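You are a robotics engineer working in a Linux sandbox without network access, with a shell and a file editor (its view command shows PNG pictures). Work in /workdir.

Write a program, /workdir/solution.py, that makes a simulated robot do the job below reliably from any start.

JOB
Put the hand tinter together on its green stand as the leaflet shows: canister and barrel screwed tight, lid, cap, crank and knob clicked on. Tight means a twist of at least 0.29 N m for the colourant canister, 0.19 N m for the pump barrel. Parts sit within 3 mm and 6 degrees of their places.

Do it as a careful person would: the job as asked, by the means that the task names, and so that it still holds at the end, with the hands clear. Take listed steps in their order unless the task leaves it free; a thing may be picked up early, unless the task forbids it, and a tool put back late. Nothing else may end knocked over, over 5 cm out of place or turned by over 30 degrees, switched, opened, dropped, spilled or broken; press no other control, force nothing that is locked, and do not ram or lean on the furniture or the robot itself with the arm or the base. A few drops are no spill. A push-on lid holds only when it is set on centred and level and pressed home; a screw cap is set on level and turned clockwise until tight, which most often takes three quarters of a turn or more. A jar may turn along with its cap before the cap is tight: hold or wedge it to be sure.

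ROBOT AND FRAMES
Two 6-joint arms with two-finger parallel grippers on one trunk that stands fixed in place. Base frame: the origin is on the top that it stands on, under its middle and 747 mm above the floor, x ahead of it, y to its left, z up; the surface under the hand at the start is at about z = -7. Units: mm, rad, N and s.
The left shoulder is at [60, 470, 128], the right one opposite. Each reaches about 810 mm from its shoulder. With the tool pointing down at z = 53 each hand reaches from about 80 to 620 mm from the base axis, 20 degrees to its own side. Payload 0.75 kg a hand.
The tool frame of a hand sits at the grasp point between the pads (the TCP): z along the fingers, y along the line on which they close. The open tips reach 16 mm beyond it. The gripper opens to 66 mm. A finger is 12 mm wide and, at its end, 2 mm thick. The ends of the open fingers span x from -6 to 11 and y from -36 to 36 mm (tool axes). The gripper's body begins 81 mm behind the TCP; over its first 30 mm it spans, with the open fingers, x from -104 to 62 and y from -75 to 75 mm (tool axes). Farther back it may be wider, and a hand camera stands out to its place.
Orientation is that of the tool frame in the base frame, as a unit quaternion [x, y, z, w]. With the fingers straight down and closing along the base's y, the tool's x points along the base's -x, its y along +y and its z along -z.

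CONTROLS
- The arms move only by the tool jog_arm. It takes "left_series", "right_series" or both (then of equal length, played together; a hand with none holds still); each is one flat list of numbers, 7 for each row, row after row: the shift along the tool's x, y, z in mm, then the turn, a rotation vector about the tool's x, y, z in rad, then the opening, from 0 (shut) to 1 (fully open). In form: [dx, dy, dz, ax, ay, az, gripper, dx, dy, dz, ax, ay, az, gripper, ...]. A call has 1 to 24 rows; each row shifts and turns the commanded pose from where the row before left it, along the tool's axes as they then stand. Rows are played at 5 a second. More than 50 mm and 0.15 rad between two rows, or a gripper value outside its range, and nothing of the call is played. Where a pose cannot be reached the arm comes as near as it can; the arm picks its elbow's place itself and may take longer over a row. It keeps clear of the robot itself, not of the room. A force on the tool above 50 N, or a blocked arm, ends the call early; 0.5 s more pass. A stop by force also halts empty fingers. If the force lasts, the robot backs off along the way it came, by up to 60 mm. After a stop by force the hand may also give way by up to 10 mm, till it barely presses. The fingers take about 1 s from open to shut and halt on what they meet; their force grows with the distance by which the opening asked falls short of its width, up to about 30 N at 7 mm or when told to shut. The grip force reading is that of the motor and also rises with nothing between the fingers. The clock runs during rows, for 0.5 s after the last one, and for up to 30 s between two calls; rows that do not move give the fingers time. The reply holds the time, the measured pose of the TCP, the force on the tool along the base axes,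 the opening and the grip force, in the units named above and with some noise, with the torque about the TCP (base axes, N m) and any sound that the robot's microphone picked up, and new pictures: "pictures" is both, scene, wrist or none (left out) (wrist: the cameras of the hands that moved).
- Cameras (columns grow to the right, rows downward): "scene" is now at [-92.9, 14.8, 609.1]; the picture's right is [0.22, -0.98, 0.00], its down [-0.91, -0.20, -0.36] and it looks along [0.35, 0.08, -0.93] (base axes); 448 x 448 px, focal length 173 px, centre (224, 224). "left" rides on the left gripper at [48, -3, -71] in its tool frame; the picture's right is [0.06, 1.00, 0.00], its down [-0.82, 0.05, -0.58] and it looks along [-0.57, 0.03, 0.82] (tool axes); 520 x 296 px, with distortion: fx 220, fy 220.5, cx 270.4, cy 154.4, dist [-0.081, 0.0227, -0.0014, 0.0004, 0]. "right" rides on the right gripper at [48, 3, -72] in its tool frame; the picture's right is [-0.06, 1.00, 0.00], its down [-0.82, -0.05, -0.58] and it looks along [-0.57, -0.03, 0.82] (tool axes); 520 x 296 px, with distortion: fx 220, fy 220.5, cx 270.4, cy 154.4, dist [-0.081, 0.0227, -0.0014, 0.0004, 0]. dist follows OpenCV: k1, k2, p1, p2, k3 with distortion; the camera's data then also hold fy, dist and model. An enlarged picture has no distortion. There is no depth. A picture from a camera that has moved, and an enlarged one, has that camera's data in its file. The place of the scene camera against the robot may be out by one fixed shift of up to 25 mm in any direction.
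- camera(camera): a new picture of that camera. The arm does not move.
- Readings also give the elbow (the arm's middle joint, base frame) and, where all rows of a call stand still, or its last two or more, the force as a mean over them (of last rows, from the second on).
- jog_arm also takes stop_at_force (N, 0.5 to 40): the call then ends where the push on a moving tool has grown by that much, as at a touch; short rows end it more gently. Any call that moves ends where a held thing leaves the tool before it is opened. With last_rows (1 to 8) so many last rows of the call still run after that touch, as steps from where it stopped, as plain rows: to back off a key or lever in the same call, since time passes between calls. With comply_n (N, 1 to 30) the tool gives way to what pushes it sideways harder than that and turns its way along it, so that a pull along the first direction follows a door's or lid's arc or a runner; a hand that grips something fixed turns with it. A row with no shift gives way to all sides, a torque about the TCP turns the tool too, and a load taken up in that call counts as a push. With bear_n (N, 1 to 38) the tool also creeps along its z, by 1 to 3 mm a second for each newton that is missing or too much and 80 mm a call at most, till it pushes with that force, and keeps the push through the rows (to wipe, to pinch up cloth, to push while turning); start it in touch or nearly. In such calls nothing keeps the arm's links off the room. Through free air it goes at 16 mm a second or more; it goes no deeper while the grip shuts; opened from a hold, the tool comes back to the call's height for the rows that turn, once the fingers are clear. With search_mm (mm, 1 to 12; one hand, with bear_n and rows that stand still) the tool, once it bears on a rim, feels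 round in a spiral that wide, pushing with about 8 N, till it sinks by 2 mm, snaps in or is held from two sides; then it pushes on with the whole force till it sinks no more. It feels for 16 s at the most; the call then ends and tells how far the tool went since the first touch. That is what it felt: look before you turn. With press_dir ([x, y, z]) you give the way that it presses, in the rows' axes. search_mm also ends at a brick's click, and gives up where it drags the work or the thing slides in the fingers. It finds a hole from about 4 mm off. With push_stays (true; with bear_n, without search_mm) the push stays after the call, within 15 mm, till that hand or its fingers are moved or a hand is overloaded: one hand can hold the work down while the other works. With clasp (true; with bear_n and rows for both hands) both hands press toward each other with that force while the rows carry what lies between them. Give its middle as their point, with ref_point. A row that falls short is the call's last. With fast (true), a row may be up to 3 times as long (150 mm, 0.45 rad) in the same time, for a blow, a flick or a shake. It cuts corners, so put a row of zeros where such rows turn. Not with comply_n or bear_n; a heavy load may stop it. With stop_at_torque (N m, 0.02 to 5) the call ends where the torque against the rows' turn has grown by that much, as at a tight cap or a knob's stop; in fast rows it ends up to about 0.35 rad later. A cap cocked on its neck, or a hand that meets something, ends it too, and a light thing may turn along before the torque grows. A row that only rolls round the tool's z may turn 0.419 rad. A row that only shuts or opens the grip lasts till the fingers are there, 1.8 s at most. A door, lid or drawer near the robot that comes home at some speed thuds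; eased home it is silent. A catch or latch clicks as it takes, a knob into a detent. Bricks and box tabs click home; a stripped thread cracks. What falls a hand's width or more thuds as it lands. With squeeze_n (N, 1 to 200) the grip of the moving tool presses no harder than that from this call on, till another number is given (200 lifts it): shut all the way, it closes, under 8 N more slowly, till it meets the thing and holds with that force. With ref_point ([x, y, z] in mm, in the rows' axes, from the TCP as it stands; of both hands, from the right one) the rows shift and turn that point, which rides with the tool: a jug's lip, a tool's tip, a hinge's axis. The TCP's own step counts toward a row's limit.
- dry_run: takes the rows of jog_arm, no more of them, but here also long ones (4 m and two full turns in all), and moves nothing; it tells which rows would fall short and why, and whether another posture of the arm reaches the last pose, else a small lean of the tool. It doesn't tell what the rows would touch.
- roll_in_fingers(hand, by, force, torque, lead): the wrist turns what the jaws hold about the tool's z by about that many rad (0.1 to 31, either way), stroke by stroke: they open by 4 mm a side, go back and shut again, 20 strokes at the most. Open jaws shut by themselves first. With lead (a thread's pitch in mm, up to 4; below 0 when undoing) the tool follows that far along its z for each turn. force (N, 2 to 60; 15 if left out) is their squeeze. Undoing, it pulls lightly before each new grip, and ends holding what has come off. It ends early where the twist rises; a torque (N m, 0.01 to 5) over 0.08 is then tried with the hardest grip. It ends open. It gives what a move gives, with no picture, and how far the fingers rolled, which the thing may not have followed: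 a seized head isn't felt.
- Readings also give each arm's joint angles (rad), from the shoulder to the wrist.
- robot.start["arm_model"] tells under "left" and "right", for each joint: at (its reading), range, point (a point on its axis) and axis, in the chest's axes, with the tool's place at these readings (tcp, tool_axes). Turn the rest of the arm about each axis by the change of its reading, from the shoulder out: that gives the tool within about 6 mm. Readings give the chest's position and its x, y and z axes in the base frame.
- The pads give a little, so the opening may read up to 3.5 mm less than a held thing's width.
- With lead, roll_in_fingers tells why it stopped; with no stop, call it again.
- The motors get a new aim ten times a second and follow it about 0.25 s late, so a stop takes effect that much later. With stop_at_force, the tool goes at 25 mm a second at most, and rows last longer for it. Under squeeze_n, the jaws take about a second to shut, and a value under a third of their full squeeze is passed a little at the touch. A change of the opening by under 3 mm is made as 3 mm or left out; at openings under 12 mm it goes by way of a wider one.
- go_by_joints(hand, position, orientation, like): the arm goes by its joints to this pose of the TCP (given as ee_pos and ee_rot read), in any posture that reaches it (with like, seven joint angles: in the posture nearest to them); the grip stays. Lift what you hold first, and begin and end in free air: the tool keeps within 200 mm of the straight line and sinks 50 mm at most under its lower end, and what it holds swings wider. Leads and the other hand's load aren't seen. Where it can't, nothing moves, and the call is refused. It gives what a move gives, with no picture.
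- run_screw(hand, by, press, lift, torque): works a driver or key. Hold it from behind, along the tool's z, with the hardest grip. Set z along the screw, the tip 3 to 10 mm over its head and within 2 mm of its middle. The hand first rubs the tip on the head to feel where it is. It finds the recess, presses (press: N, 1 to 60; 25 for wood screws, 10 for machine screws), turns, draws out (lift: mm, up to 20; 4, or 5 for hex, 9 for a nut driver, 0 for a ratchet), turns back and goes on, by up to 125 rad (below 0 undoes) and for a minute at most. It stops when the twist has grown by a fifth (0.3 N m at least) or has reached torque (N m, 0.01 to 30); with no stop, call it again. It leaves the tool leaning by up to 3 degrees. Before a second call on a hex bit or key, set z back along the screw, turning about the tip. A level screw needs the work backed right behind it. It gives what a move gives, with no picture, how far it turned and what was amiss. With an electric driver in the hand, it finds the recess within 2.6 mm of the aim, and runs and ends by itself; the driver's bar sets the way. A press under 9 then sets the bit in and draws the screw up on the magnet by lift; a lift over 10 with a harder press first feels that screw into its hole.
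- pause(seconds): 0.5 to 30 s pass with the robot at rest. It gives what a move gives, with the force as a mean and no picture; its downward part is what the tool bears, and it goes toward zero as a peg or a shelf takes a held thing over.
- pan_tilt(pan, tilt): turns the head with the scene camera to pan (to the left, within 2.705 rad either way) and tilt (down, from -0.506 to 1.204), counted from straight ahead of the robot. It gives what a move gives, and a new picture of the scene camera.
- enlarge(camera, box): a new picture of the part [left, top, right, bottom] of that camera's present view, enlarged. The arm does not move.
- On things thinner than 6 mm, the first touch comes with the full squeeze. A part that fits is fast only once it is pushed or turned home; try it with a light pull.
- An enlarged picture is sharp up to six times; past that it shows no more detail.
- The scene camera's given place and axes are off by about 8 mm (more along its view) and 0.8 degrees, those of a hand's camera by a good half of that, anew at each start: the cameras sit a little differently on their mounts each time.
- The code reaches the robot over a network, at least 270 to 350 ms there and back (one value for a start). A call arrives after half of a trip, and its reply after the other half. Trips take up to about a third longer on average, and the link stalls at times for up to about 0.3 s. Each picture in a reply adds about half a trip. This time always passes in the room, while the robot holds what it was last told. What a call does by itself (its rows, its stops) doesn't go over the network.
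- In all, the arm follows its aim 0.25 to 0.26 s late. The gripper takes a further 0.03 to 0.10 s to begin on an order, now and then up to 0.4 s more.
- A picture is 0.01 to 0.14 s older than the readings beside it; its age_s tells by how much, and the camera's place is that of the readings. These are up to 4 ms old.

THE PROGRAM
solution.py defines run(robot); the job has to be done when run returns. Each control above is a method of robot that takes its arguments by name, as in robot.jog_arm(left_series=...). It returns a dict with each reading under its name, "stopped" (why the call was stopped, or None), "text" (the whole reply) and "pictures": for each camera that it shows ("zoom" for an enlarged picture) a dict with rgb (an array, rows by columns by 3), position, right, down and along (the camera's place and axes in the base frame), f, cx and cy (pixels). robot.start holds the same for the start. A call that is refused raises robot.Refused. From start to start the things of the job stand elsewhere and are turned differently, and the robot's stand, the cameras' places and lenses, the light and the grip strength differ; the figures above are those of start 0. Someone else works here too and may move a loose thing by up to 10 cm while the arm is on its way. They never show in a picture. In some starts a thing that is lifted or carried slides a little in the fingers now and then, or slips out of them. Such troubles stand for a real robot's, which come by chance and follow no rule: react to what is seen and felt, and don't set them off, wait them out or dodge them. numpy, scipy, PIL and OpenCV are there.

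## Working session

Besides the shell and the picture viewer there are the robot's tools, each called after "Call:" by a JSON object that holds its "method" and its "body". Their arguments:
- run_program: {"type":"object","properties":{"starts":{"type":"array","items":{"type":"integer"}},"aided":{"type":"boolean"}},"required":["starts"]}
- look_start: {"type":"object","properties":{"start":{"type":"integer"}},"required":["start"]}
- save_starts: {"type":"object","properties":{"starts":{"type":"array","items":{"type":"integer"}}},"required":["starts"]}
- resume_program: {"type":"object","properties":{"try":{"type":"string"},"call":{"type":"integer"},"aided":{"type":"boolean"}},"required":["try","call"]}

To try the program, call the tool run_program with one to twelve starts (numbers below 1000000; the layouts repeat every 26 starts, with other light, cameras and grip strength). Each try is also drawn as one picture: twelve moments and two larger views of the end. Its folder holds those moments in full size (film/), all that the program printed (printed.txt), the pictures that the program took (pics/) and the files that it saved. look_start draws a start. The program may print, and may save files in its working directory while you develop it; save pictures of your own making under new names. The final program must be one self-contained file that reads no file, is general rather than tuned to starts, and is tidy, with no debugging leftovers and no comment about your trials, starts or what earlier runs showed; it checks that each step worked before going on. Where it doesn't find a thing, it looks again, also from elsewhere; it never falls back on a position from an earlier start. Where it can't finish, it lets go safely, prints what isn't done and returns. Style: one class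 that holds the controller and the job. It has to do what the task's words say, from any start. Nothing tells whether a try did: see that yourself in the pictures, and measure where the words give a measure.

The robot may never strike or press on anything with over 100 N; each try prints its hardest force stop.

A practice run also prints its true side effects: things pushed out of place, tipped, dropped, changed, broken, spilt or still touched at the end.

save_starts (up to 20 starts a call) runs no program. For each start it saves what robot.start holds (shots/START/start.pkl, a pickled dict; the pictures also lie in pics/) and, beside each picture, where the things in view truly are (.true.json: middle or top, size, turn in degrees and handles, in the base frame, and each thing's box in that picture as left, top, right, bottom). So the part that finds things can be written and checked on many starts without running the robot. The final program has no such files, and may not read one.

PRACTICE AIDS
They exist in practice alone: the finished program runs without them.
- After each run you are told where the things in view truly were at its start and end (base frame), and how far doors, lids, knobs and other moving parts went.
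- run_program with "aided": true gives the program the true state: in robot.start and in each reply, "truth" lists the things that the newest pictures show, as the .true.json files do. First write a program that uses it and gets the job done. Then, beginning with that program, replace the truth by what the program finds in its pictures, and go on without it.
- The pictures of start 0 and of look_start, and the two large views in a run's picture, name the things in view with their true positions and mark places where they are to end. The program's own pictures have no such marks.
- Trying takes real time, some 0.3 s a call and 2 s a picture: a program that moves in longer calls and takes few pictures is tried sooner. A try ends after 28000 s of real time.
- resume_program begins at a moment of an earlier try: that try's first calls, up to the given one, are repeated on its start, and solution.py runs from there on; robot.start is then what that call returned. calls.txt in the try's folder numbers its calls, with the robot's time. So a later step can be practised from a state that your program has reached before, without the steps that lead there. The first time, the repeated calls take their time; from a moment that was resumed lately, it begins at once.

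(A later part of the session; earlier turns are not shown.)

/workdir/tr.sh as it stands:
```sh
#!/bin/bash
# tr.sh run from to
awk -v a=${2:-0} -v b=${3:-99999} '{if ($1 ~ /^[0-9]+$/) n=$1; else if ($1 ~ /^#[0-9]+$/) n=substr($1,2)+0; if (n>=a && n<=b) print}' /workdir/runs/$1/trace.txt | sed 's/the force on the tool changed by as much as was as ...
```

```bash
cd /workdir && cat parts/b_models.py parts/g_seeing.py
```

```text
# ---------------------------------------------------------------- the things

# The stand's frame: on the table under the middle of the top plate, x toward the pump.
CANISTER_X, PUMP_X, DECK = -40.0, 45.0, 70.0
STAND = [box('green', (-90, 90), (-50, 60), (0, 6), 1.2), box('green', (-69.5, -5), (-20, 30), (3, 61), 1.5),
         box('green', (-85, 85), (-40, 40), (58, DECK), 1.5),
         turned('brass', (9, DECK), (9, 89.6), (8, 90.6), x=CANISTER_X),
         turned('brass', (9, DECK), (9, 80.5), (8, 81.5), x=PUMP_X)]
LEAFLET = [solid('white', [(x, y, z) for x, z in ((0, 0), (193, 0), (135, 265)) for y in (-210, 210)])]
RACK = [box('wood', (-90, 90), (-20, 20), (0, 20), 1)]
RACK_PLACES = {'paddle': shift(-65, 0, 4), 'plunger': shift(0, 0, 4)}
POLE = [turned('black', (56, -10), (56, 60)), turned('black', (40, 60), (40, 125)),
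        solid('black', corners_of([turned('black', (22, 100), (22, 110)), turned('black', (18, 490), (18, 500), x=-120)]))]
POLE_GUARD = [solid('', corners_of([turned('', (45, 110), (45, 120)), turned('', (45, 520), (90, 660), x=-120)]))]
WALL = [box('', (0, 500), (-1500, 1500), (-100, 1200))]
ARM_PLATE = [box('slate', (-215, 106), (-106, 106), (-3, 0))]
ARM_FOOT = [box('black', (-215, 45), (-106, 106), (-12, 0)), box('black', (-200, 0), (-55, 55), (0, 70)),
            turned('black', (102, 0), (102, 22), (78, 30)), turned('black', (78, 0), (78, 80), (62, 160))]

SHAPES = {
    'seal': [turned('black', (18, 0), (19, 1), (19, 7), (18, 8))],
    'canister': [turned('grey', (27, 0), (28, 1), (28, 35.5)), turned('clear', (28, 35.5), (28, 105))],
    'paddle': [turned('white', (4.5, 0), (6, 1.5), (6, 103)), turned('steel', (4, 103), (4, 112), (3, 113)),
               box('white', (-21, 21), (-1.5, 1.5), (27, 44)), box('white', (-21, 21), (-1.5, 1.5), (51.5, 68.5))],
    'lid': [turned('red', (23, 0), (24.5, 1.5), (24.5, 7)), turned('red', (28, 7), (29, 8), (29, 16), (28, 17))],
    'crank': [turned('black', (11, 0), (11, 15), (9, 17)), box('black', (0, 40), (-6, 6), (0, 5)),
              turned('black', (4.5, 5), (6, 12), (6, 23), (4, 27), x=35)],
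    'valve': [turned('brass', (3.5, 0), (5, 1.5), (5, 13)), turned('brass', (8, 13), (8, 22.5), (6.5, 24))],
    'barrel': [turned('grey', (17, 0), (18, 1), (18, 30)), turned('clear', (15, 30), (15, 95))],
    'plunger': [turned('white', (10.5, 0), (11.5, 1), (11.5, 14)), turned('steel', (6, 14), (6, 96)),
                turned('steel', (4, 96), (4, 105), (3, 106))],
    'cap': [turned('blue', (10, 0), (11.5, 1.5), (11.5, 7)), turned('blue', (16, 7), (17, 8), (17, 16.3), (16, 17.3))],
    'collar': [turned('yellow', (11, 0), (12, 1), (12, 13), (11, 14))],
    'knob': [turned('red', (9, 0), (10, 1), (10, 12)), turned('red', (10, 12), (15, 15), (15, 23), (11, 26))],
}


def resting(solids, tilt, roll=0, spin=0):
    """The pose in which solids, turned by so many degrees, touch the ground."""
    pose = turn(Y, tilt * DEG) @ turn(X, roll * DEG) @ turn(Z, spin * DEG)
    return shift(0, 0, -apply(pose, corners_of(solids))[:, 2].min()) @ pose


def kind_of(solids, colour, patch, usual, *attitudes, step=12, sweep=180):
    """What to look for: a patch of colour so many mm wide, the share of the outline
    that usually shows as an edge, and the ways in which the thing can rest."""
    is_round = np.ptp(corners_of(solids), axis=0)[:2].std() < 0.1
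    rests = [resting(solids, *np.atleast_1d(a)) for a in attitudes]
    return Record(solids=solids, colour=colour, patch=patch, usual=usual, is_round=is_round,
                  rests=[turn(Z, yaw * DEG) @ rest for rest in rests
                         for yaw in ([0] if is_round and abs(rest[2, 2]) > 0.99 else range(-sweep, sweep, step))])


def resting_as(kind, rests):
    return Record(**{**vars(kind), 'rests': rests})


def rack_with(*names):
    return kind_of(RACK + [s for name in names for s in moved(RACKED[name].solids, RACK_PLACES[name])],
                   'white', 25, 0.62, 0, step=4)


STAND_KIND = kind_of(STAND, 'green', 80, 0.9, 0, step=6)
LEAFLET_KIND = kind_of(LEAFLET, 'white', 250, 0.8, 0, step=4, sweep=60)
RACKED = {'paddle': kind_of(SHAPES['paddle'], 'white', 30, 0.7, 0, step=8, sweep=90),
          'plunger': kind_of([turned('white', (1, 0), (11, 16), (11, 16.2)), *SHAPES['plunger'][1:]], 'white', 18, 0.6, 0)}
RACK_KINDS = {names: rack_with(*names) for names in (('paddle', 'plunger'), ('plunger',), ('paddle',))}
KINDS = {
    'seal': kind_of(SHAPES['seal'], 'black', 30, 0.95, 0, 90),
    'canister': kind_of(SHAPES['canister'], 'grey', 45, 0.6, 0, 90, 180, step=8),
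    'paddle': kind_of(SHAPES['paddle'], 'white', 35, 0.7, (90, 0, 78), (90, 0, 102), step=8),
    'lid': kind_of(SHAPES['lid'], 'red', 50, 0.8, 0, 90, 180),
    'crank': kind_of(SHAPES['crank'], 'black', 30, 0.8, 0, (8, 90), (8, -90)),
    'valve': kind_of(SHAPES['valve'], 'brass', 17, 0.9, 0, 90, 180, step=20),
    'barrel': kind_of(SHAPES['barrel'], 'grey', 32, 0.62, 0, 92.6, 180, step=8),
    'plunger': kind_of(SHAPES['plunger'], 'white', 20, 0.7, 0, 93.8, step=5),
    'cap': kind_of(SHAPES['cap'], 'blue', 30, 0.8, 0, 49, 90, 180, step=20),
    'collar': kind_of(SHAPES['collar'], 'yellow', 23, 0.9, 0, 90, step=20),
    'knob': kind_of(SHAPES['knob'], 'red', 28, 0.85, 0, 70, 90, 180, step=20),
}


def step_of(name, x, on, entry, caught, rest, home, torque=0.0, tips=0.0, snaps=False):
    """A step of the leaflet. The part goes at x, on the things named. By the height of its foot: it may
    touch them from entry on, can be let go once it is caught, and comes to rest. Then it is screwed
    home with a torque, or, if it snaps or sticks, pressed home with the fingertips so far apart."""
    return Record(name=name, x=x, on=on.split(), entry=entry, caught=caught, rest=rest, home=home,
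                  torque=torque, tips=tips, snaps=snaps, height=corners_of(SHAPES[name])[:, 2].max())


STEPS = [
    step_of('seal', CANISTER_X, 'stand', 91, 84, 70, 70, tips=26),
    step_of('canister', CANISTER_X, 'stand seal', 91, 88.3, 84, 78, torque=0.29),
    step_of('paddle', CANISTER_X, 'stand canister', 183, 100, 94, 94),
    step_of('lid', CANISTER_X, 'stand canister', 207, 181, 178, 177, tips=30, snaps=True),
    step_of('crank', CANISTER_X, 'lid', 207, 201.5, 198, 197, tips=11, snaps=True),
    step_of('valve', PUMP_X, 'stand', 82, 78, 71, 71, tips=5),
    step_of('barrel', PUMP_X, 'stand', 95, 78.7, 76, 70, torque=0.19),
    step_of('plunger', PUMP_X, 'stand barrel', 165, 163.2, 98, 98, tips=1),
    step_of('cap', PUMP_X, 'stand barrel', 204, 168, 159.5, 158.5, tips=22, snaps=True),
    step_of('collar', PUMP_X, 'lid cap', 204, 187, 176, 176, tips=17),
    step_of('knob', PUMP_X, 'lid cap collar', 204, 198.5, 195, 194, tips=5, snaps=True),
]
SOFT, STIFF = {'seal'}, {'plunger'}
    # ------------------------------------------------------------ seeing

    def shoot(self, camera, window):
        picture = self.robot.enlarge(camera=camera, box=[int(v) for v in window])['pictures']['zoom']
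        return self.shot_of(camera, picture)

    def shot_of(self, camera, picture):
        shot = Record(camera=camera, picture=picture, given=given_pose(picture))
        if camera != 'scene':
            shot.q, shot.tool = joints_in(self.reading, camera), self.read_tool(camera)
            shot.fingers = fingers(self.reading[camera + '_width'])
        return shot

    def view_of(self, shot):
        camera, tool = true_poses(shot, self.errors)
        view = make_view(shot.picture, camera)
        view.shot, view.hidden_by = shot, [] if tool is None else [body(shot.fingers, tool)]
        return view

    def look_at(self, side, points):
        """A hand camera's view, enlarged as far as it still holds some points."""
        lens = Record(pose=self.tool(side) @ self.mount(side), **vars(HAND_LENS))
        pixels = np.clip(project(lens, points), 0, lens.size)
        half = np.clip((np.ptp(pixels, axis=0) / lens.size).max(), 0.2, 1) * lens.size / 2
        middle = np.clip((pixels.min(0) + pixels.max(0)) / 2, half, lens.size - half)
        return self.view_of(self.shoot(side, np.r_[middle - half, middle + half]))

    def look(self, side, centre, radius):
        across = (self.tool(side) @ self.mount(side))[:3, :2].T
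        return self.look_at(side, centre + 1.1 * radius * np.r_[across, -across])

    def shoot_table(self, wide=False):
        """A sharp picture from the head of the middle of the table, or of all of it."""
        lefts, tops = (range(0, 349, 87), (95, 182, 269)) if wide else ((50, 140, 230), (122, 212))
        tiles = [self.shoot('scene', (x, y, x + 100, y + 100)).picture for x in lefts for y in tops]
        return self.shot_of('scene', stitch(tiles))

    def vantages(self, side, target, distances, margin):
        """Free postures from which a hand's camera sees a point beyond the fingertips."""
        radial = np.arctan2(*(target - SHOULDER[side])[1::-1])
        attitudes = [(0, 0), (0, -20), *product(range(-70, 71, 35), (20, 35, 50))]
        heading, tilt, roll, far = np.array([(*a, r, d) for a in attitudes for r in range(-160, 161, 40)
                                             for d in distances], float).T
        tools = pointing(radial + heading * DEG, tilt * DEG, roll * DEG)
        ahead = self.mount(side)[:3, 3] + far[:, None] * unit(np.array([-0.3, 0, 1]))
        tools[:, :3, 3] = target - np.einsum('nij,nj->ni', tools[:, :3, :3], ahead)
        depth, _ = cast(self.trunk, target, unit((tools @ self.mount(side))[:, :3, 3] - target))
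        q = inverse(side, tools[depth > far])
        return q[self.room(side, q) > margin]

    def calibrate(self, side, free, evidence):
        """Measure an arm's errors by looking at the stand from postures that differ widely."""
        self.call_on(side)
        self.grip(side, WIDEST)
        target = apply(stand_pose(self.errors), middle_of(STAND))
        options = self.vantages(side, target, (250, 290) if side == 'left' else (280, 340, 400, 470), 24)
        options = options[(awkwardness(options) < 3) & (forward(side, options)[:, 2, 3] > 175)]
        visited, shots = [], []
        while len(options) and len(shots) < 8 and len(visited) < 14:
            novelty = np.min([norm((options - q) * (3, 3, 3, 1, 2, 1), axis=1) for q in visited] or [0], 0)
            visited.append(options[np.argmax(novelty - 0.25 * abs(options - self.joints(side)).max(1))])
            try:
                self.travel(side, forward(side, visited[-1]))
            except Mishap:
                continue
            view = self.look(side, target, 110)
            fit = self.stand_in(view)
            if fit.support > 0.55 and fit.shown > 0.4:
                shots.append(view.shot)
                evidence.append((view.shot, STAND, fit.matches[0]))
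                self.adjust(free, evidence)
        if len(shots) < 4:
            raise Mishap(f'the {side} hand does not see the stand')
        for shot in shots[::2]:
            view = self.view_of(shot)
            fit = refine([view], view.hidden_by.pop(), [], [3, 3, 3, 0.01, 0.01, 0.01], 3)
            evidence += [(shot, shot.fingers, m) for m in fit.matches if fit.support > 0.4]
        self.adjust(free, evidence)

    def adjust(self, free, evidence):
        self.errors = adjusted(self.errors, free, evidence)
        self.mounted['stand'] = body(STAND, stand_pose(self.errors))
        self.table.height = stand_pose(self.errors)[2, 3]

    def stand_in(self, view):
        """Fit the stand in a view whose own pose may be some degrees off."""
        stand = stand_pose(self.errors)
        kind = resting_as(STAND_KIND, frame(stand[:3, :3]) @ turn(Z, np.arange(-8, 9, 4) * DEG))
        pixel = project(view, apply(stand, middle_of(STAND)))
        poses = [stand, *guesses(view, kind, pixel, stand[2, 3], unmasked(view, 'green', [], self.table))]
        return max((refine([view], body(STAND, pose), [], [15, 15, 15, 0.06, 0.06, 0.06], 8) for pose in poses),
                   key=lambda fit: fit.support)

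    def get_ready(self):
        """Find the stand and the furniture, calibrate the left arm, and find the parts."""
        for side in SIDES:
            self.glide(side, PARKED[side], 30)
        wide = [self.shot_of('scene', self.robot.pan_tilt(pan=pan, tilt=tilt)['pictures']['scene'])
                for pan, tilt in ((0.6, 0.85), (-0.7, 0.85), (0.0, 0.85), (0.0, 1.2))]
        for whole in (False, True):
            shot = self.shoot_table(whole)
            stand = best_of(sightings(self.view_of(shot), STAND_KIND, self.table, self.trunk, 25, most=3))
            if stand.rating > 0.6:
                break
        else:
            raise Mishap('the stand is not to be seen')
        evidence, free = [(shot, STAND, stand.matches[0])], np.r_[SLOTS['scene'], SLOTS['stand']]
        self.adjust(free, evidence)
        for side in SIDES:
            self.map_room(wide)
            free = np.r_[SLOTS[side], free]
            with self.avoiding(body([box('', (-100, 700), (-400, 700), (0, 125))], np.eye(4))):
                self.calibrate(side, free, evidence)
        self.map_room(wide)
        self.survey(self.view_of(shot), self.to_do())

    def map_room(self, shots):
        """Note the leaflets in some wide views, the wall behind them, and the cloth and table in the last view."""
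        self.table.rim, self.furniture = None, []
        views = [self.view_of(shot) for shot in shots]
        found = [fit for view in views for fit in leaflets(view, self.table, self.trunk)]
        while found:
            self.furniture.append(best_of(found))
            found = [fit for fit in found if norm(fit.place - self.furniture[-1].place) > 300]
        wall = max([600] + [apply(fit.pose, corners_of(LEAFLET))[:, 0].max() - 20 for fit in self.furniture])
        self.limits = [body(POLE_GUARD, np.eye(4)), body(WALL, shift(min(wall, 680), 0, 0))]
        self.furniture += heaps(views[-1], self.table.height)
        self.furniture += [body(ARM_PLATE, shift(*SHOULDER[side][:2], self.table.height)) for side in SIDES]
        self.table.rim = table_rim(views[-1], self.table.height, stand_pose(self.errors)[:3, 3])

    def to_do(self):
        return [step.name for step in STEPS if step.name not in self.mounted]

    def note(self, name, fit):
        self.loose[name], self.last_seen[name] = fit, fit.place

    def survey(self, view, names):
        """Search a whole view for some parts. Where two fit the same spot, the better takes it."""
        for name in names:
            self.loose.pop(name, None)
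        self.racked -= set(names)
        if set(names) & set(RACK_PLACES):
            self.find_rack(view)
        others = self.obstacles()
        found = [(name, fit) for name in names if name not in self.loose
                 for fit in sightings(view, KINDS[name], self.table, others, 2.5, most=9) if fit.rating > 0.55]
        for name, fit in sorted(found, key=lambda pair: -pair[1].rating):
            taken = (clearance(np.r_[fit.place, 0][None, None], self.obstacles())[0] < 1
                     or clearance(placed(fit.pose[None], skin(fit.solids)), self.fixed())[0] < -8)
            refuted = sum(other == name and norm(fit.place - place) < size_of(fit.solids) / 2
                          for other, place in self.false_places)
            if name not in self.loose and not taken and fit.rating > 0.55 + 0.25 * refuted:
                self.note(name, fit)

    def find_rack(self, view):
        """Find the rack by what stands in it, and note those parts."""
        rods = [name for name in self.to_do() if name in RACK_PLACES]
        others = [b for b in self.obstacles() if not any(b.solids is s for s in (RACK, *map(SHAPES.get, rods)))]
        for names, kind in RACK_KINDS.items():
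            rack = best_of(sightings(view, kind, self.table, others, 1, most=3) if set(names) <= set(rods) else [])
            if rack.rating > 0.65:
                rack.pose[2, 3] = self.table.height
                self.rack = [body(RACK, rack.pose)]
                for name in names:
                    rod = refine([view], body(RACKED[name].solids, rack.pose @ RACK_PLACES[name]), others + self.rack,
                                 [0.7, 0.7, 0.5, 0.005, 0.005, 0.001 if KINDS[name].is_round else 0.05], 2.5)
                    rod.solids, rod.level = SHAPES[name], self.table.height + RACK_PLACES[name][2, 3]
                    rod.place = apply(rod.pose, middle_of(rod.solids))
                    if rod.support > 0.3:
                        self.note(name, rod)
                        self.racked.add(name)
                return

    def sight_again(self, view, name):
        """The best fit of a part near where it was seen before."""
        old, others = self.loose[name], self.obstacles(name)
        kind, doubt = (RACKED[name], 0.3) if name in self.racked else (KINDS[name], 1.5)
        pose, lean = old.pose, 0.1
        if old.level is not None:
            pose, lean = shift(0, 0, old.level - self.table.height - self.sunk(name, pose)) @ pose, 0.01
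        fits = [refine([view], body(kind.solids, shift(*4.5 * way) @ pose), others, [4, 4, doubt, lean, lean, 0.1], 4)
                for way in (0 * X, X, Y, -X, -Y)]
        fits = [rated(view, kind, fit, others, old.place) for fit in fits]
        if old.level is not None:
            pixel = project(view, apply(pose, middle_of([s for s in kind.solids if s.colour == kind.colour])))
            free = unmasked(view, kind.colour, self.fixed(), self.table)
            fits += [sighting(view, k, pixel, old.level, others, free, doubt, old.place)
                     for k in (kind, resting_as(kind, [shift(*-pose[:2, 3], -old.level) @ pose]))]
        fit = best_of(f for f in fits if f.rating and (name not in self.racked or norm(f.place - old.place) < 15))
        fit.solids, fit.level = SHAPES[name], old.level
        return fit

    def look_over(self, side, name, radius):
        """Look at a part from nearby, and bring it and what lies round it up to date."""
        view, missing = self.look(side, self.loose[name].place, radius), {}
        for other, old in list(self.loose.items()):
            if other == name or (norm(old.place - self.last_seen[name]) < 130 and other not in self.racked
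                                 and outline(view, old, self.obstacles(other)).shown > 0.7):
                fit = self.sight_again(view, other)
                if fit.rating > 0.55:
                    self.note(other, fit)
                else:
                    missing[other] = old
        if name in missing and name in self.racked:
            del self.loose[name], missing[name]
        self.survey(view, list(missing))
        if name in missing and name not in self.loose:
            self.false_places.append((name, missing.pop(name).place))
        self.loose = {**missing, **self.loose}

    def visible(self, camera, points):
        gaps = points - camera.pose[:3, 3]
        depth, _ = cast(self.fixed() + camera.hidden_by, camera.pose[:3, 3], unit(gaps))
        seen = (depth > norm(gaps, axis=1) - 1) & in_picture(camera, project(camera, points), 25)
        return seen & (cKDTree(points[~seen]).query(points)[0] > 21)

    def peek(self, points, chance):
        """Bring a hand's camera over the likeliest of some points. Returns the hand and which points it sees."""
        near = cKDTree(points).query_ball_point(points, 60)
        best = np.argmax([chance[i].sum() for i in near])
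        for side in SIDES:
            options = self.vantages(side, points[best], (220, 300), 24)
            if len(options):
                self.call_on(side)
                self.grip(side, WIDEST)
                tools = forward(side, self.random.permutation(options)[:25])
                cameras = [Record(pose=tool @ self.mount(side), hidden_by=[body(fingers(WIDEST), tool)],
                                  **vars(HAND_LENS)) for tool in tools]
                seen = [self.visible(c, points) & (norm(points - c.pose[:3, 3], axis=1) < 380) for c in cameras]
                pick = np.argmax([chance[s].sum() for s in seen])
                with suppress(Mishap):
                    self.travel(side, tools[pick])
                    return side, seen[pick]
        return None, np.isin(np.arange(len(points)), near[best])

    def search(self, name):
        """Find a part again: from the head, then with the hands' cameras where the head cannot see."""
        for side in SIDES:
            self.park(side)
        for whole in (False, True):
            known, view = dict(self.loose), self.view_of(self.shoot_table(whole))
            self.survey(view, self.to_do())
            self.loose = {**known, **self.loose}
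            if name in self.loose:
                return
        points = np.array([(x, y, self.table.height + 10) for x in range(-150, 650, 20) for y in range(-400, 700, 20)])
        points = points[[inset(self.table, p) > -10 for p in points]]
        points = points[clearance(np.c_[points, np.zeros(len(points))][:, None], self.fixed()) > 5]
        origin = self.last_seen.get(name, stand_pose(self.errors)[:3, 3])
        chance = np.where(self.visible(view, points), 0.15, 1) * np.exp(-norm((points - origin)[:, :2], axis=1) / 150)
        for _ in range(14):
            side, seen = self.peek(points, chance)
            if side:
                view = self.view_of(self.shoot(side, (0, 0, *HAND_LENS.size)))
                self.survey(view, [n for n in self.to_do() if n not in self.loose])
            chance *= np.where(seen, 0.05, self.random.uniform(0.8, 1, len(points)))
            if name in self.loose:
                return
        self.false_places.clear()
        raise Mishap('it is not to be seen')
```

```bash
cd /workdir && cat tracer.py; ./tr.sh 041_start5 100 200
```

```text
import sys,pickle,time,os,traceback,glob
sys.path.insert(0,'/workdir')
import sol
from sol import *
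from vis import draw,NAMES
np.set_printoptions(precision=1,suppress=True,linewidth=220)
class Log:
    def __init__(s,robot):
        s.r=robot;s.log=[('start',{},s.pack(robot.start))];s.Refused=robot.Refused;s.start=robot.start;s.truth={}
    def pack(s,r): return {**r,'pictures':{k:{**p,'rgb':cv2.imencode('.png',p['rgb'],[cv2.IMWRITE_PNG_COMPRESSION,1])[1]} for k,p in r.get('pictures',{}).items()}}
    def __getattr__(s,n):
        def f(**k):
            try: r=getattr(s.r,n)(**k)
            except s.Refused as e: s.log.append((n,k,{'refused':str(e)}));raise
            s.log.append((n,k,s.pack(r)))
            for t in r.get('truth',[]): s.truth[t['name']]=t
            heard=[l for l in r['text'].split('\n') if l.startswith('heard') or 'short' in l or 'first touch' in l]
            if r['stopped'] or heard:
                h='right' if 'right_series' in k else 'left'
                print('      #%d'%(len(s.log)-1),(r['stopped'] or '').split('): ')[-1].split(';')[0][:60],*[x[:150] for x in heard],'F',r.get(h+'_wrist_force'),'Tz',r.get(h+'_wrist_torque',[0])[-1],'w',r.get(h+'_width'),{a:b for a,b in k.items() if a in('bear_n',)} or '')
            return r
        return f
class End(BaseException): pass
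class Replay:
    class Refused(Exception): pass
    def __init__(s,run,upto=10**9):
        s.L=pickle.load(open(glob.glob(f'/workdir/runs/{run}/log.pkl')[0],'rb'));s.i=0;s.start=s.un(s.L[0][2]);s.upto=upto
    def un(s,r): return {**r,'pictures':{k:{**p,'rgb':cv2.imdecode(p['rgb'],1)} for k,p in r.get('pictures',{}).items()}}
    def __getattr__(s,n):
        def f(**k):
            s.i+=1
            if s.i>=min(len(s.L),s.upto) or s.L[s.i][0]!=n: raise End((s.i,n))
            if 'refused' in s.L[s.i][2]: raise s.Refused(s.L[s.i][2]['refused'])
            return s.un(s.L[s.i][2])
        return f
def six(T): e=untwist(T);return '%s %s'%(e[:3],e[3:]/DEG)
def slim(o):
    if isinstance(o,Record) and hasattr(o,'matches'): return Record(**{k:v for k,v in vars(o).items() if k!='matches'})
    if isinstance(o,dict): return {k:slim(v) for k,v in o.items()}
    if isinstance(o,list) and o and hasattr(o[0],'pose'): return [slim(v) for v in o]
    return o
KNOWN={**{id(v):k for k,v in SHAPES.items()},id(STAND):'STAND',id(RACK):'RACK',id(LEAFLET):'LEAFLET',id(POLE):'POLE',id(ARM_FOOT):'ARM_FOOT'}
class Pk(pickle.Pickler):
    def persistent_id(s,o): return KNOWN.get(id(o))
class Un(pickle.Unpickler):
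    def persistent_load(s,k): return SHAPES.get(k) or getattr(sol,k)
import io
def dumps(o): b=io.BytesIO();Pk(b).dump(o);return b.getvalue()
def loads(b): return Un(io.BytesIO(b)).load()
class T(Assembler):
    out='.'
    def __init__(s,r): super().__init__(r);s.states=[]
    def n(s): return len(s.robot.log)-1
    def keep(s,what,*a): s.states.append((s.n(),what,a,dumps({k:slim(v) for k,v in vars(s).items() if k not in('robot','states','reading')})))
    def say(s,*a): print('%4d t%.0f'%(s.n(),s.reading['time']),*a,flush=True)
    def pic(s,tag,view,things):
        im=draw(view,things,1,others=False);cv2.putText(im,'%d %s'%(s.n(),tag),(3,14),0,.5,(0,0,255));cv2.imwrite('%s/v%04d_%s.jpg'%(s.out,s.n(),tag),im)
    def calibrate(s,side,*a):
        super().calibrate(side,*a);e=s.errors[SLOTS[side]];s.say('cal',side,len(a[1]),e[:6]/DEG,e[6:9],'stand',s.errors[30:33],round(s.errors[33]/DEG,1))
    def survey(s,view,names):
        if not names: return
        s.keep('survey',list(names));super().survey(view,names);s.say('survey',view.shot.camera,{n:round(float(getattr(s.loose[n],'rating',s.loose[n].support)),2) if n in s.loose else None for n in names})
        s.pic('survey',view,list(s.loose.values())+s.rack)
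    def look_over(s,side,name,r):
        s.keep('look_over',side,name,r);old=s.loose[name].place;super().look_over(side,name,r);f=s.loose.get(name)
        s.say('  look',name,*(['r%.2f'%getattr(f,'rating',f.support),'moved',f.place-old,'tilt %.0f'%np.degrees(np.arccos(min(1,f.pose[2,2]))),'sunk %.1f'%s.sunk(name,f.pose)] if f else ['LOST']));s.pic('look',s.v,list(s.loose.values()))
    def look_at(s,*a): T.v=super().look_at(*a);return T.v
    def plan(s,step,fav=None):
        s.keep('plan',step.name);t=time.time();p=super().plan(step,fav)
        if not p: s.say('  plan NONE')
        elif not p.direct or p.score<-15 or time.time()-t>2: s.say('  plan',p.side,'direct' if p.direct else 'via %s z%.1f'%(p.goal[:2,3],p.goal[2,2]),'%.1f %.1fs'%(p.score,time.time()-t))
        return p
    def take(s,p):
        try: super().take(p)
        finally: s.say('  take',p.side,'score %.1f slant %.0f site %.0f'%(p.score,np.degrees(np.arccos(-p.grasp[2,2].clip(-1,1))),apply(p.grasp,[3.5,0,12])[2]),'w',s.reading[p.side+'_width'],p.tool[:3,3])
    def check_load(s,side,view):
        s.keep('check_load',side);l=s.hands[side].load;old=l.pose;f=None
        try: f=super().check_load(side,view)
        finally:
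            c=apply(inv(old),[3.5,0,11]);s.say('  load',f and 'r%.2f sh%.2f'%(f.rating,f.shown),apply(l.pose,c)-[3.5,0,11],untwist(l.pose@inv(old))[3:]/DEG);s.pic('load',view,[body(l.solids,s.tool(side)@l.pose)])
    def check_base(s,step,view,others):
        f=super().check_base(step,view,others);s.say('  base s%.2f sh%.2f'%(f.support,f.shown),s.bias)
    def lower(s,side,pose,e,rocks=0):
        n=s.n();r=super().lower(side,pose,e,rocks);p=inv(s.on_stand(0,0))@s.tool(side)@s.hands[side].load.pose;s.say('  lower',s.n()-n,p[:3,3],'ok' if r<e or e<-999 else 'HIGH','F',s.reading[side+'_wrist_force']);return r
    def drive(s,step,c):
        n=s.n();r=super().drive(step,c);s.say('  drive %.1f'%(r-s.on_stand(0,0)[2,3]),' '.join('%d:%.0f/%.0f'%(k['bear_n'],x['left_ee_pos'][2],x['left_wrist_force'][2]) for _,k,x in s.robot.log[n+1:] if 'bear_n' in k));return r
    def take_aim(s,side,p,t,free):
        n=s.n();m=lambda:(t-apply(s.tool(side),p));a=m();super().take_aim(side,p,t,free);s.say('  settle',s.n()-n,a,m())
    def inspect(s,step,h):
        s.keep('inspect',step.name,h);F=[];b=sol.best_of
        def spy(x): F.append(b(x));return F[-1]
        sol.best_of=spy
        try: r=super().inspect(step,h)
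        finally: sol.best_of=b
        f=s.loose.get(step.name,F[0]);t=s.robot.truth.get(NAMES[step.name])
        s.say('  inspect',bool(r),'r%.2f s%.2f sh%.2f'%(f.rating,f.support,f.shown),six(inv(s.on_stand(step.x,h[0]))@f.pose),t and 'T %s yaw%.0f tilt%d foot%.0f'%(apply(inv(s.on_stand(step.x,0)),t['centre'])[:2].round(),(t['yaw']-s.errors[33]/DEG+180)%360-180,t['tilt'],t['foot_top_z'][0]-s.table.height) or '');s.pic('inspect',s.v,[f]);return r
    def fit_part(s,step): s.say('STEP',step.name,'%.0fs'%(time.time()-T.t0));s.keep('step',step.name);return super().fit_part(step)
    def map_room(s,shots): super().map_room(shots);s.say('room',[(f.place[:2].round().tolist(),round(float(f.rating),2)) for f in s.furniture if hasattr(f,'place')])
    def search(s,name): s.say('search',name);s.keep('search',name);return super().search(name)
    def route(s,side,end):
        t=time.time()
        try: return super().route(side,end)
        except Mishap: s.keep('route',side,end);raise
        finally:
            if time.time()-t>1.5: s.say('  slow route %.1f'%(time.time()-t))
    def screw(s,step):
        s.keep('screw',step.name);T.rolls=[]
        try: return super().screw(step)
        finally: s.say('  screw sum %.1f'%sum(r[0] for r in T.rolls),'n%d'%len(T.rolls),' '.join('%.1f/%.2f'%r for r in T.rolls[-4:]))
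    def roll(s,a,*b,**k):
        q=s.joints('left')[5];r=super().roll(a,*b,**k)
        if a>0 and s.hands['left'].opening==0: T.rolls.append((s.joints('left')[5]-q,s.reading['left_wrist_torque'][2]))
        return r
def state(run,n,what=None):
    S=pickle.load(open(glob.glob(f'/workdir/runs/{run}/states.pkl')[0],'rb'));x=[x for x in S if x[0]==n and what in(None,x[1])][0];return loads(x[3]),x[2]
def go(robot,resume=None,attempts=3):
    sol.ATTEMPTS=attempts
    L=Log(robot);T.t0=time.time();out=sys.stdout;sys.stdout=open('trace.txt','w')
    if resume:
        a=T.__new__(T);st,args=state(*resume,'step');vars(a).update(st,robot=L,reading=robot.start,states=[])
        if 'left_ee_pos' not in robot.start: a.reading=L.pause(seconds=.5)
        T.get_ready=lambda s:None;sol.STEPS[:]=[x for x in STEPS if x.name not in a.mounted]
    else: a=T(L)
    try: a.run();a.say('END',a.to_do(),'%.0fs'%(time.time()-T.t0),'cpu %.0f'%time.process_time())
    except Exception: traceback.print_exc(file=sys.stdout);print('CRASH',file=out)
    finally: sys.stdout.close();sys.stdout=out;print('todo',len(a.to_do()));pickle.dump(L.log,open('log.pkl','wb'));pickle.dump(a.states,open('states.pkl','wb'))
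def at(run,n,what):
    """assembler as it stood at call n, replaying the log from there"""
    R=Replay(run);L=Log(R);L.log=R.L[:n+1];R.i=n;a=T.__new__(T);st,args=state(run,n,what);T.t0=time.time();T.out='/tmp/o';os.makedirs(T.out,exist_ok=True)
    vars(a).update(st,robot=L,reading=[r for _,_,r in L.log if 'left_ee_pos' in r][-1],states=[]);return a,args
def lastview(a,n=None):
    _,k,r=a.robot.r.L[n or a.n()];return a.view_of(a.shot_of(k['camera'],a.robot.r.un(r)['pictures']['zoom']))
 104 t286 base s0.74 sh0.44 [-0.4 1.1 0.8]
 104 t286 inspect True r0.92 s0.89 sh0.82 [ 0.2 0.4 -0.2] [-0.1 -0.5 0.7] T [6. 8.] yaw-70 tilt0 foot71
 104 t286 STEP canister 346s
 106 t292 look canister r0.74 moved [ 5.7 0.9 -0.6] tilt 90 sunk -0.7
 #107 left hand out of reach, approached as far as the arm can: row 3 (row 3: the arm would meet the robot's body; short by 7.0 mm and 0.0 rad) F [-0.8, -0.8, 2.1] Tz 0.03 w 66.0 
 108 t294 look canister r0.92 moved [0.1 0.7 0.3] tilt 90 sunk -0.4
 #110 left hand out of reach, approached as far as the arm can: row 1 (row 1: the arm would meet the robot's body; short by 5.0 mm and 0.035 rad) F [0.9, -0.6, 2.1] Tz -0.02 w 66.0 
 111 t298 look canister r0.96 moved [ 0. -0.1 0.1] tilt 90 sunk -0.3
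 #113 left hand out of reach, approached as far as the arm can: row 1 (row 1: the arm would meet the robot's body; short by 6.0 mm and 0.035 rad) F [0.7, -0.9, 1.7] Tz 0.03 w 66.0 
 114 t301 look canister r0.97 moved [-0.1 -0.3 0. ] tilt 90 sunk -0.3
 #116 left hand out of reach, approached as far as the arm can: row 1 (row 1: the arm would meet the robot's body; short by 4.0 mm and 0.017 rad) F [0.9, -1.0, 1.6] Tz -0.02 w 66.0 
 #118 left hand out of reach, approached as far as the arm can: row 1 (row 1: the arm would meet the robot's body; short by 4.0 mm and 0.017 rad) F [0.4, -0.4, 1.2] Tz 0.02 w 66.0 
 #120 left hand out of reach, approached as far as the arm can: row 1 (row 1: the arm would meet the robot's body; short by 4.0 mm and 0.017 rad) F [0.0, -1.5, 0.9] Tz 0.08 w 66.0 
 120 t309 take left score 2.2 slant 40 site 78 w 66.0 [247.4 432.1 27.4]
canister: the fingers met something
 122 t312 STEP canister 369s
 125 t321 look canister r1.20 moved [ 0.6 0.2 -0.2] tilt 90 sunk -0.5
 #126 left hand out of reach, approached as far as the arm can: row 3 (row 3: the arm would meet the robot's body; short by 15.0 mm and 0.0 rad) F [0.3, -1.5, 2.1] Tz 0.02 w 66.0 
canister: the arm fell short
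 128 t327 STEP canister 382s
 130 t328 look canister r1.17 moved [-0.2 0.1 -0. ] tilt 90 sunk -0.5
 #131 left hand out of reach, approached as far as the arm can: row 3 (row 3: the arm would meet the robot's body; short by 12.0 mm and 0.0 rad) F [-0.4, -0.8, 1.8] Tz 0.02 w 66.0 
 132 t331 look canister r1.18 moved [-0.2 -0. -0.1] tilt 90 sunk -0.7
 #134 left hand out of reach, approached as far as the arm can: row 1 (row 1: the arm would meet the robot's body; short by 10.0 mm and 0.017 rad) F [0.1, -3.0, -0.2] Tz 0.1 w 66.0 
 135 t334 look canister r1.23 moved [0.3 0. 0.3] tilt 90 sunk -0.5
 #137 left hand out of reach, approached as far as the arm can: row 1 (row 1: the arm would meet the robot's body; short by 11.0 mm and 0.017 rad) F [-1.5, -1.5, 0.9] Tz 0.08 w 66.0 
 138 t337 look canister r1.22 moved [-0.3 0. -0.1] tilt 90 sunk -0.6
 #140 left hand out of reach, approached as far as the arm can: row 2 (row 2: the arm would meet the robot's body; short by 5.0 mm and 0.017 rad) F [1.3, -1.7, 0.0] Tz 0.09 w 66.0 
 #142 left hand out of reach, approached as far as the arm can: row 1 (row 1: the arm would meet the robot's body; short by 4.0 mm and 0.0 rad) F [0.4, -1.9, 0.5] Tz 0.12 w 66.0 
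 #144 left hand out of reach, approached as far as the arm can: row 2 (row 2: the arm would meet the robot's body; short by 4.0 mm and 0.0 rad) F [0.0, -0.7, 1.6] Tz 0.1 w 66.0 
 144 t345 take left score 3.0 slant 40 site 78 w 66.0 [250.3 436.1 32.8]
canister: the fingers met something
Giving up: the canister could not be fitted. Not done: canister, paddle, lid, crank, valve, barrel, plunger, cap, collar, knob.
 147 t354 END ['canister', 'paddle', 'lid', 'crank', 'valve', 'barrel', 'plunger', 'cap', 'collar', 'knob'] 406s cpu 52
```

```bash
cd /workdir && grep -n "STEP" runs/041_start6/trace.txt | tail -5; ./tr.sh 041_start6 | awk '/STEP crank/{f=1} f' | cut -c1-170
```

```text
31: 161 t365 STEP paddle 474s
43: 218 t452 STEP lid 579s
57: 268 t530 STEP crank 674s
99: 388 t744 STEP crank 941s
141: 506 t953 STEP crank 1192s
 268 t530 STEP crank 674s
 268 t530 plan left via [315.1 463.5] z0.0 -47.7 3.4s
 272 t542 look crank r0.96 moved [-2.6 -0.2 0.1] tilt 90 sunk -0.4
 272 t542 plan left via [315.1 463.5] z0.0 -38.9 4.5s
 274 t547 look crank r0.85 moved [0.3 0.2 0.3] tilt 90 sunk -0.1
 274 t547 plan left via [315.1 463.5] z0.0 -38.4 3.6s
 281 t562 take left score -38.4 slant 70 site 13 w 21.1 [208.9 452.5 12.6]
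 284 t565 load r1.02 sh0.59 [-1.2 -0.6 0.2] [0.1 0.2 0.3]
 292 t577 lower 5 [-210.4 -16.3 10.5] ok F [-3.5, -2.6, 18.5]
 295 t582 plan left via [315.1 463.5] z0.0 -45.0 2.0s
 297 t586 look crank r0.96 moved [-1. -0.3 0.4] tilt 90 sunk -0.9
 297 t586 plan left via [315.1 463.5] z0.0 -35.3 2.1s
 299 t590 look crank r0.87 moved [ 0.2 -0. 0.1] tilt 90 sunk -0.8
 299 t590 plan left via [315.1 463.5] z0.0 -35.0 2.1s
 306 t605 take left score -35.0 slant 70 site 13 w 21.1 [316.4 449.6 11.9]
 308 t606 load r1.06 sh0.58 [-1.2 -0.2 0.8] [ 0. 0.4 -0. ]
 315 t617 lower 4 [-210.4 -16.1 10.6] ok F [-2.2, -1.7, 18.6]
 318 t622 plan left via [315.1 463.5] z0.0 -45.1 2.4s
 320 t626 look crank r0.96 moved [-0.1 -0.2 -0.1] tilt 90 sunk -0.7
 320 t626 plan left via [315.1 463.5] z0.0 -35.3 2.0s
 322 t631 look crank r0.85 moved [ 0.3 0.1 -0.1] tilt 90 sunk -0.8
 322 t631 plan left via [315.1 463.5] z0.0 -35.0 2.1s
 329 t645 take left score -35.0 slant 70 site 13 w 21.1 [315.5 449.8 11.9]
 331 t647 load r1.01 sh0.57 [-1.1 0.3 1.1] [-0.1 0.1 -0.1]
 338 t657 lower 4 [-210.7 -16.9 10.2] ok F [-3.6, -3.6, 19.7]
 341 t662 plan left via [315.1 463.5] z0.0 -45.1 2.4s
 343 t666 look crank r0.96 moved [ 0. -0.1 0.5] tilt 90 sunk -0.9
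 343 t666 plan left via [315.1 463.5] z0.0 -35.4 2.5s
 345 t670 look crank r0.83 moved [-0.1 0.4 -0. ] tilt 90 sunk -0.9
 345 t670 plan left via [315.1 463.5] z0.0 -35.1 2.4s
 352 t686 take left score -35.1 slant 70 site 13 w 21.1 [315.5 451. 12. ]
 354 t687 load r1.05 sh0.58 [-1. -0.2 0.7] [0. 0.2 0.2]
 361 t697 lower 4 [-210.7 -15.4 10.7] ok F [-4.8, 0.5, 16.8]
 364 t702 plan left via [315.1 463.5] z0.0 -44.9 2.4s
 366 t706 look crank r0.92 moved [-0.5 -0.1 -0.1] tilt 90 sunk -0.7
 366 t706 plan left via [315.1 463.5] z0.0 -35.2 2.2s
 368 t711 look crank r0.83 moved [0.4 0. 0. ] tilt 90 sunk -0.7
 368 t711 plan left via [315.1 463.5] z0.0 -34.9 2.3s
 375 t726 take left score -34.9 slant 70 site 13 w 21.1 [317.9 449.9 11.7]
 377 t727 load r1.05 sh0.57 [-0.7 -0. 0.2] [-0.1 -0. 0.2]
 384 t738 lower 4 [-210.6 -16. 10.6] ok F [-3.7, -1.1, 20.1]
crank: no good grip was found
 388 t744 STEP crank 941s
 388 t744 plan left via [315.1 463.5] z0.0 -45.2 3.4s
 390 t748 look crank r0.90 moved [-0.2 -0.4 0.1] tilt 90 sunk -0.8
 390 t748 plan left via [315.1 463.5] z0.0 -35.3 2.3s
 392 t753 look crank r0.89 moved [-0.1 0.3 -0. ] tilt 90 sunk -0.8
 392 t753 plan left via [315.1 463.5] z0.0 -35.0 2.2s
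 399 t768 take left score -35.0 slant 70 site 13 w 21.1 [317.2 449.8 11.6]
 401 t769 load r1.07 sh0.55 [-1.4 -0.3 0.1] [-0. 0. 0.3]
 408 t780 lower 4 [-210.5 -15.3 11.1] ok F [-1.4, -1.3, 19.0]
 411 t784 plan left via [315.1 463.5] z0.0 -45.0 2.5s
 413 t788 look crank r0.93 moved [-1.1 -0.3 -0.2] tilt 90 sunk -0.9
 413 t788 plan left via [315.1 463.5] z0.0 -35.3 2.5s
 415 t794 look crank r0.85 moved [0.4 0.3 0.2] tilt 90 sunk -0.7
 415 t794 plan left via [315.1 463.5] z0.0 -35.0 3.7s
 422 t809 take left score -35.0 slant 70 site 13 w 21.1 [316.5 450.1 12. ]
 424 t810 load r1.05 sh0.57 [-1. -0. 0.9] [ 0. 0.4 -0.2]
 432 t822 lower 5 [-210.2 -14.9 10.7] ok F [-2.3, -4.0, 18.6]
 435 t827 plan left via [315.1 463.5] z0.0 -45.0 2.5s
 437 t831 look crank r0.92 moved [-0.2 -0.5 0. ] tilt 90 sunk -0.8
 437 t831 plan left via [315.1 463.5] z0.0 -35.3 2.4s
 439 t836 look crank r0.85 moved [0. 0.1 0.1] tilt 90 sunk -0.7
 439 t836 plan left via [315.1 463.5] z0.0 -35.0 2.7s
 446 t851 take left score -35.0 slant 70 site 13 w 21.1 [318.2 449.1 11.8]
 448 t852 load r1.03 sh0.57 [-0.6 0. -0. ] [-0.1 -0.3 0.1]
 455 t863 lower 4 [-211.1 -16.7 11. ] ok F [-5.1, -0.9, 20.0]
 458 t868 plan left via [315.1 463.5] z0.0 -45.0 2.6s
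 460 t872 look crank r0.93 moved [-0.2 -0. -0. ] tilt 90 sunk -0.9
 460 t872 plan left via [315.1 463.5] z0.0 -35.3 2.6s
 462 t877 look crank r0.84 moved [0.1 0.2 0.1] tilt 90 sunk -0.8
 462 t877 plan left via [315.1 463.5] z0.0 -35.0 2.6s
 469 t892 take left score -35.0 slant 70 site 13 w 21.1 [316.8 450.7 11.9]
 471 t894 load r1.04 sh0.57 [-1.2 -0.4 1. ] [ 0. 0.2 -0.8]
 479 t906 lower 5 [-210.3 -16.2 10.2] ok F [-5.1, -2.1, 20.4]
 482 t910 plan left via [315.1 463.5] z0.0 -45.0 2.2s
 484 t914 look crank r0.90 moved [-1. -0.2 0.7] tilt 90 sunk -0.8
 484 t914 plan left via [315.1 463.5] z0.0 -35.3 2.1s
 486 t919 look crank r0.87 moved [ 0.2 0.2 -0.1] tilt 90 sunk -0.9
 486 t919 plan left via [315.1 463.5] z0.0 -35.0 2.1s
 493 t934 take left score -35.0 slant 70 site 13 w 21.1 [316.4 449.7 11.7]
 495 t935 load r1.06 sh0.56 [-0.3 -0.2 0.1] [-0. -0. 0.1]
 502 t946 lower 4 [-210.7 -15.3 10.5] ok F [-3.3, -2.0, 17.3]
crank: no good grip was found
 506 t953 STEP crank 1192s
 506 t953 plan left via [315.1 463.5] z0.0 -45.3 2.2s
 508 t956 look crank r0.95 moved [-0.5 -0.7 0.2] tilt 90 sunk -0.8
 508 t956 plan left via [315.1 463.5] z0.0 -35.3 2.3s
 510 t961 look crank r0.86 moved [ 0.3 0.1 -0.1] tilt 90 sunk -0.9
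 510 t961 plan left via [315.1 463.5] z0.0 -35.0 2.4s
 517 t976 take left score -35.0 slant 70 site 13 w 21.1 [317.5 449.9 11.7]
 519 t978 load r1.02 sh0.57 [-2. -0. 0.7] [ 0. 0.3 -0.5]
 526 t988 lower 4 [-210.4 -15.8 10.6] ok F [-2.8, -1.1, 18.7]
 529 t993 plan left via [315.1 463.5] z0.0 -45.0 2.2s
 531 t997 look crank r0.93 moved [-0.2 0. 0.1] tilt 90 sunk -0.8
 531 t997 plan left via [315.1 463.5] z0.0 -35.3 2.2s
 533 t1002 look crank r0.89 moved [-0.1 -0.1 0.1] tilt 90 sunk -0.7
 533 t1002 plan left via [315.1 463.5] z0.0 -35.0 2.1s
 540 t1016 take left score -35.0 slant 70 site 13 w 21.1 [317.2 449.6 11.9]
 542 t1017 load r1.04 sh0.56 [-1. 0.1 -0. ] [-0.1 0.1 -0.2]
 549 t1028 lower 4 [-210. -16.2 11.1] ok F [-3.1, -2.3, 19.0]
 552 t1032 plan left via [315.1 463.5] z0.0 -45.0 2.3s
 554 t1036 look crank r0.96 moved [ 0.1 0.4 -0.2] tilt 90 sunk -0.8
 554 t1036 plan left via [315.1 463.5] z0.0 -35.3 2.3s
 556 t1041 look crank r0.84 moved [ 0.2 -0.1 0. ] tilt 90 sunk -0.8
 556 t1041 plan left via [315.1 463.5] z0.0 -35.0 2.4s
 563 t1057 take left score -35.0 slant 70 site 13 w 21.1 [317.3 449.8 11.9]
 565 t1058 load r1.06 sh0.56 [-0.6 -0.3 0.5] [-0. -0.1 0.3]
 572 t1069 lower 4 [-210.4 -15.6 10.5] ok F [-3.0, -2.4, 18.4]
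 575 t1073 plan left via [315.1 463.5] z0.0 -45.0 2.3s
 577 t1077 look crank r0.93 moved [-1.5 -0. 0.3] tilt 90 sunk -0.8
 577 t1077 plan left via [315.1 463.5] z0.0 -35.3 2.4s
 579 t1082 look crank r0.85 moved [0.2 0. 0.1] tilt 90 sunk -0.7
 579 t1082 plan left via [315.1 463.5] z0.0 -35.0 2.6s
 586 t1098 take left score -35.0 slant 70 site 13 w 21.1 [316.4 449.6 11.9]
 588 t1099 load r1.04 sh0.56 [-2. -0.2 0.6] [ 0.2 0.8 -1.3]
 595 t1110 lower 4 [-211. -16.5 10.7] ok F [-2.7, -2.2, 20.0]
 598 t1114 plan left via [315.1 463.5] z0.0 -45.1 2.9s
 600 t1119 look crank r0.93 moved [-0.8 -0.2 -0.1] tilt 90 sunk -0.7
 600 t1119 plan left via [315.1 463.5] z0.0 -35.3 2.5s
 602 t1124 look crank r0.85 moved [-0.1 0.1 -0.1] tilt 90 sunk -0.8
 602 t1124 plan left via [315.1 463.5] z0.0 -35.0 2.8s
 609 t1139 take left score -35.0 slant 70 site 13 w 21.1 [315.3 450.9 11.9]
 611 t1140 load r1.06 sh0.58 [-0.1 -0.2 0.4] [-0. 0. 0.]
 618 t1151 lower 4 [-209.9 -16.2 10.4] ok F [-2.8, -1.7, 18.6]
crank: no good grip was found
Giving up: the crank could not be fitted. Not done: crank, valve, barrel, plunger, cap, collar, knob.
 623 t1163 END ['crank', 'valve', 'barrel', 'plunger', 'cap', 'collar', 'knob'] 1449s cpu 190
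```

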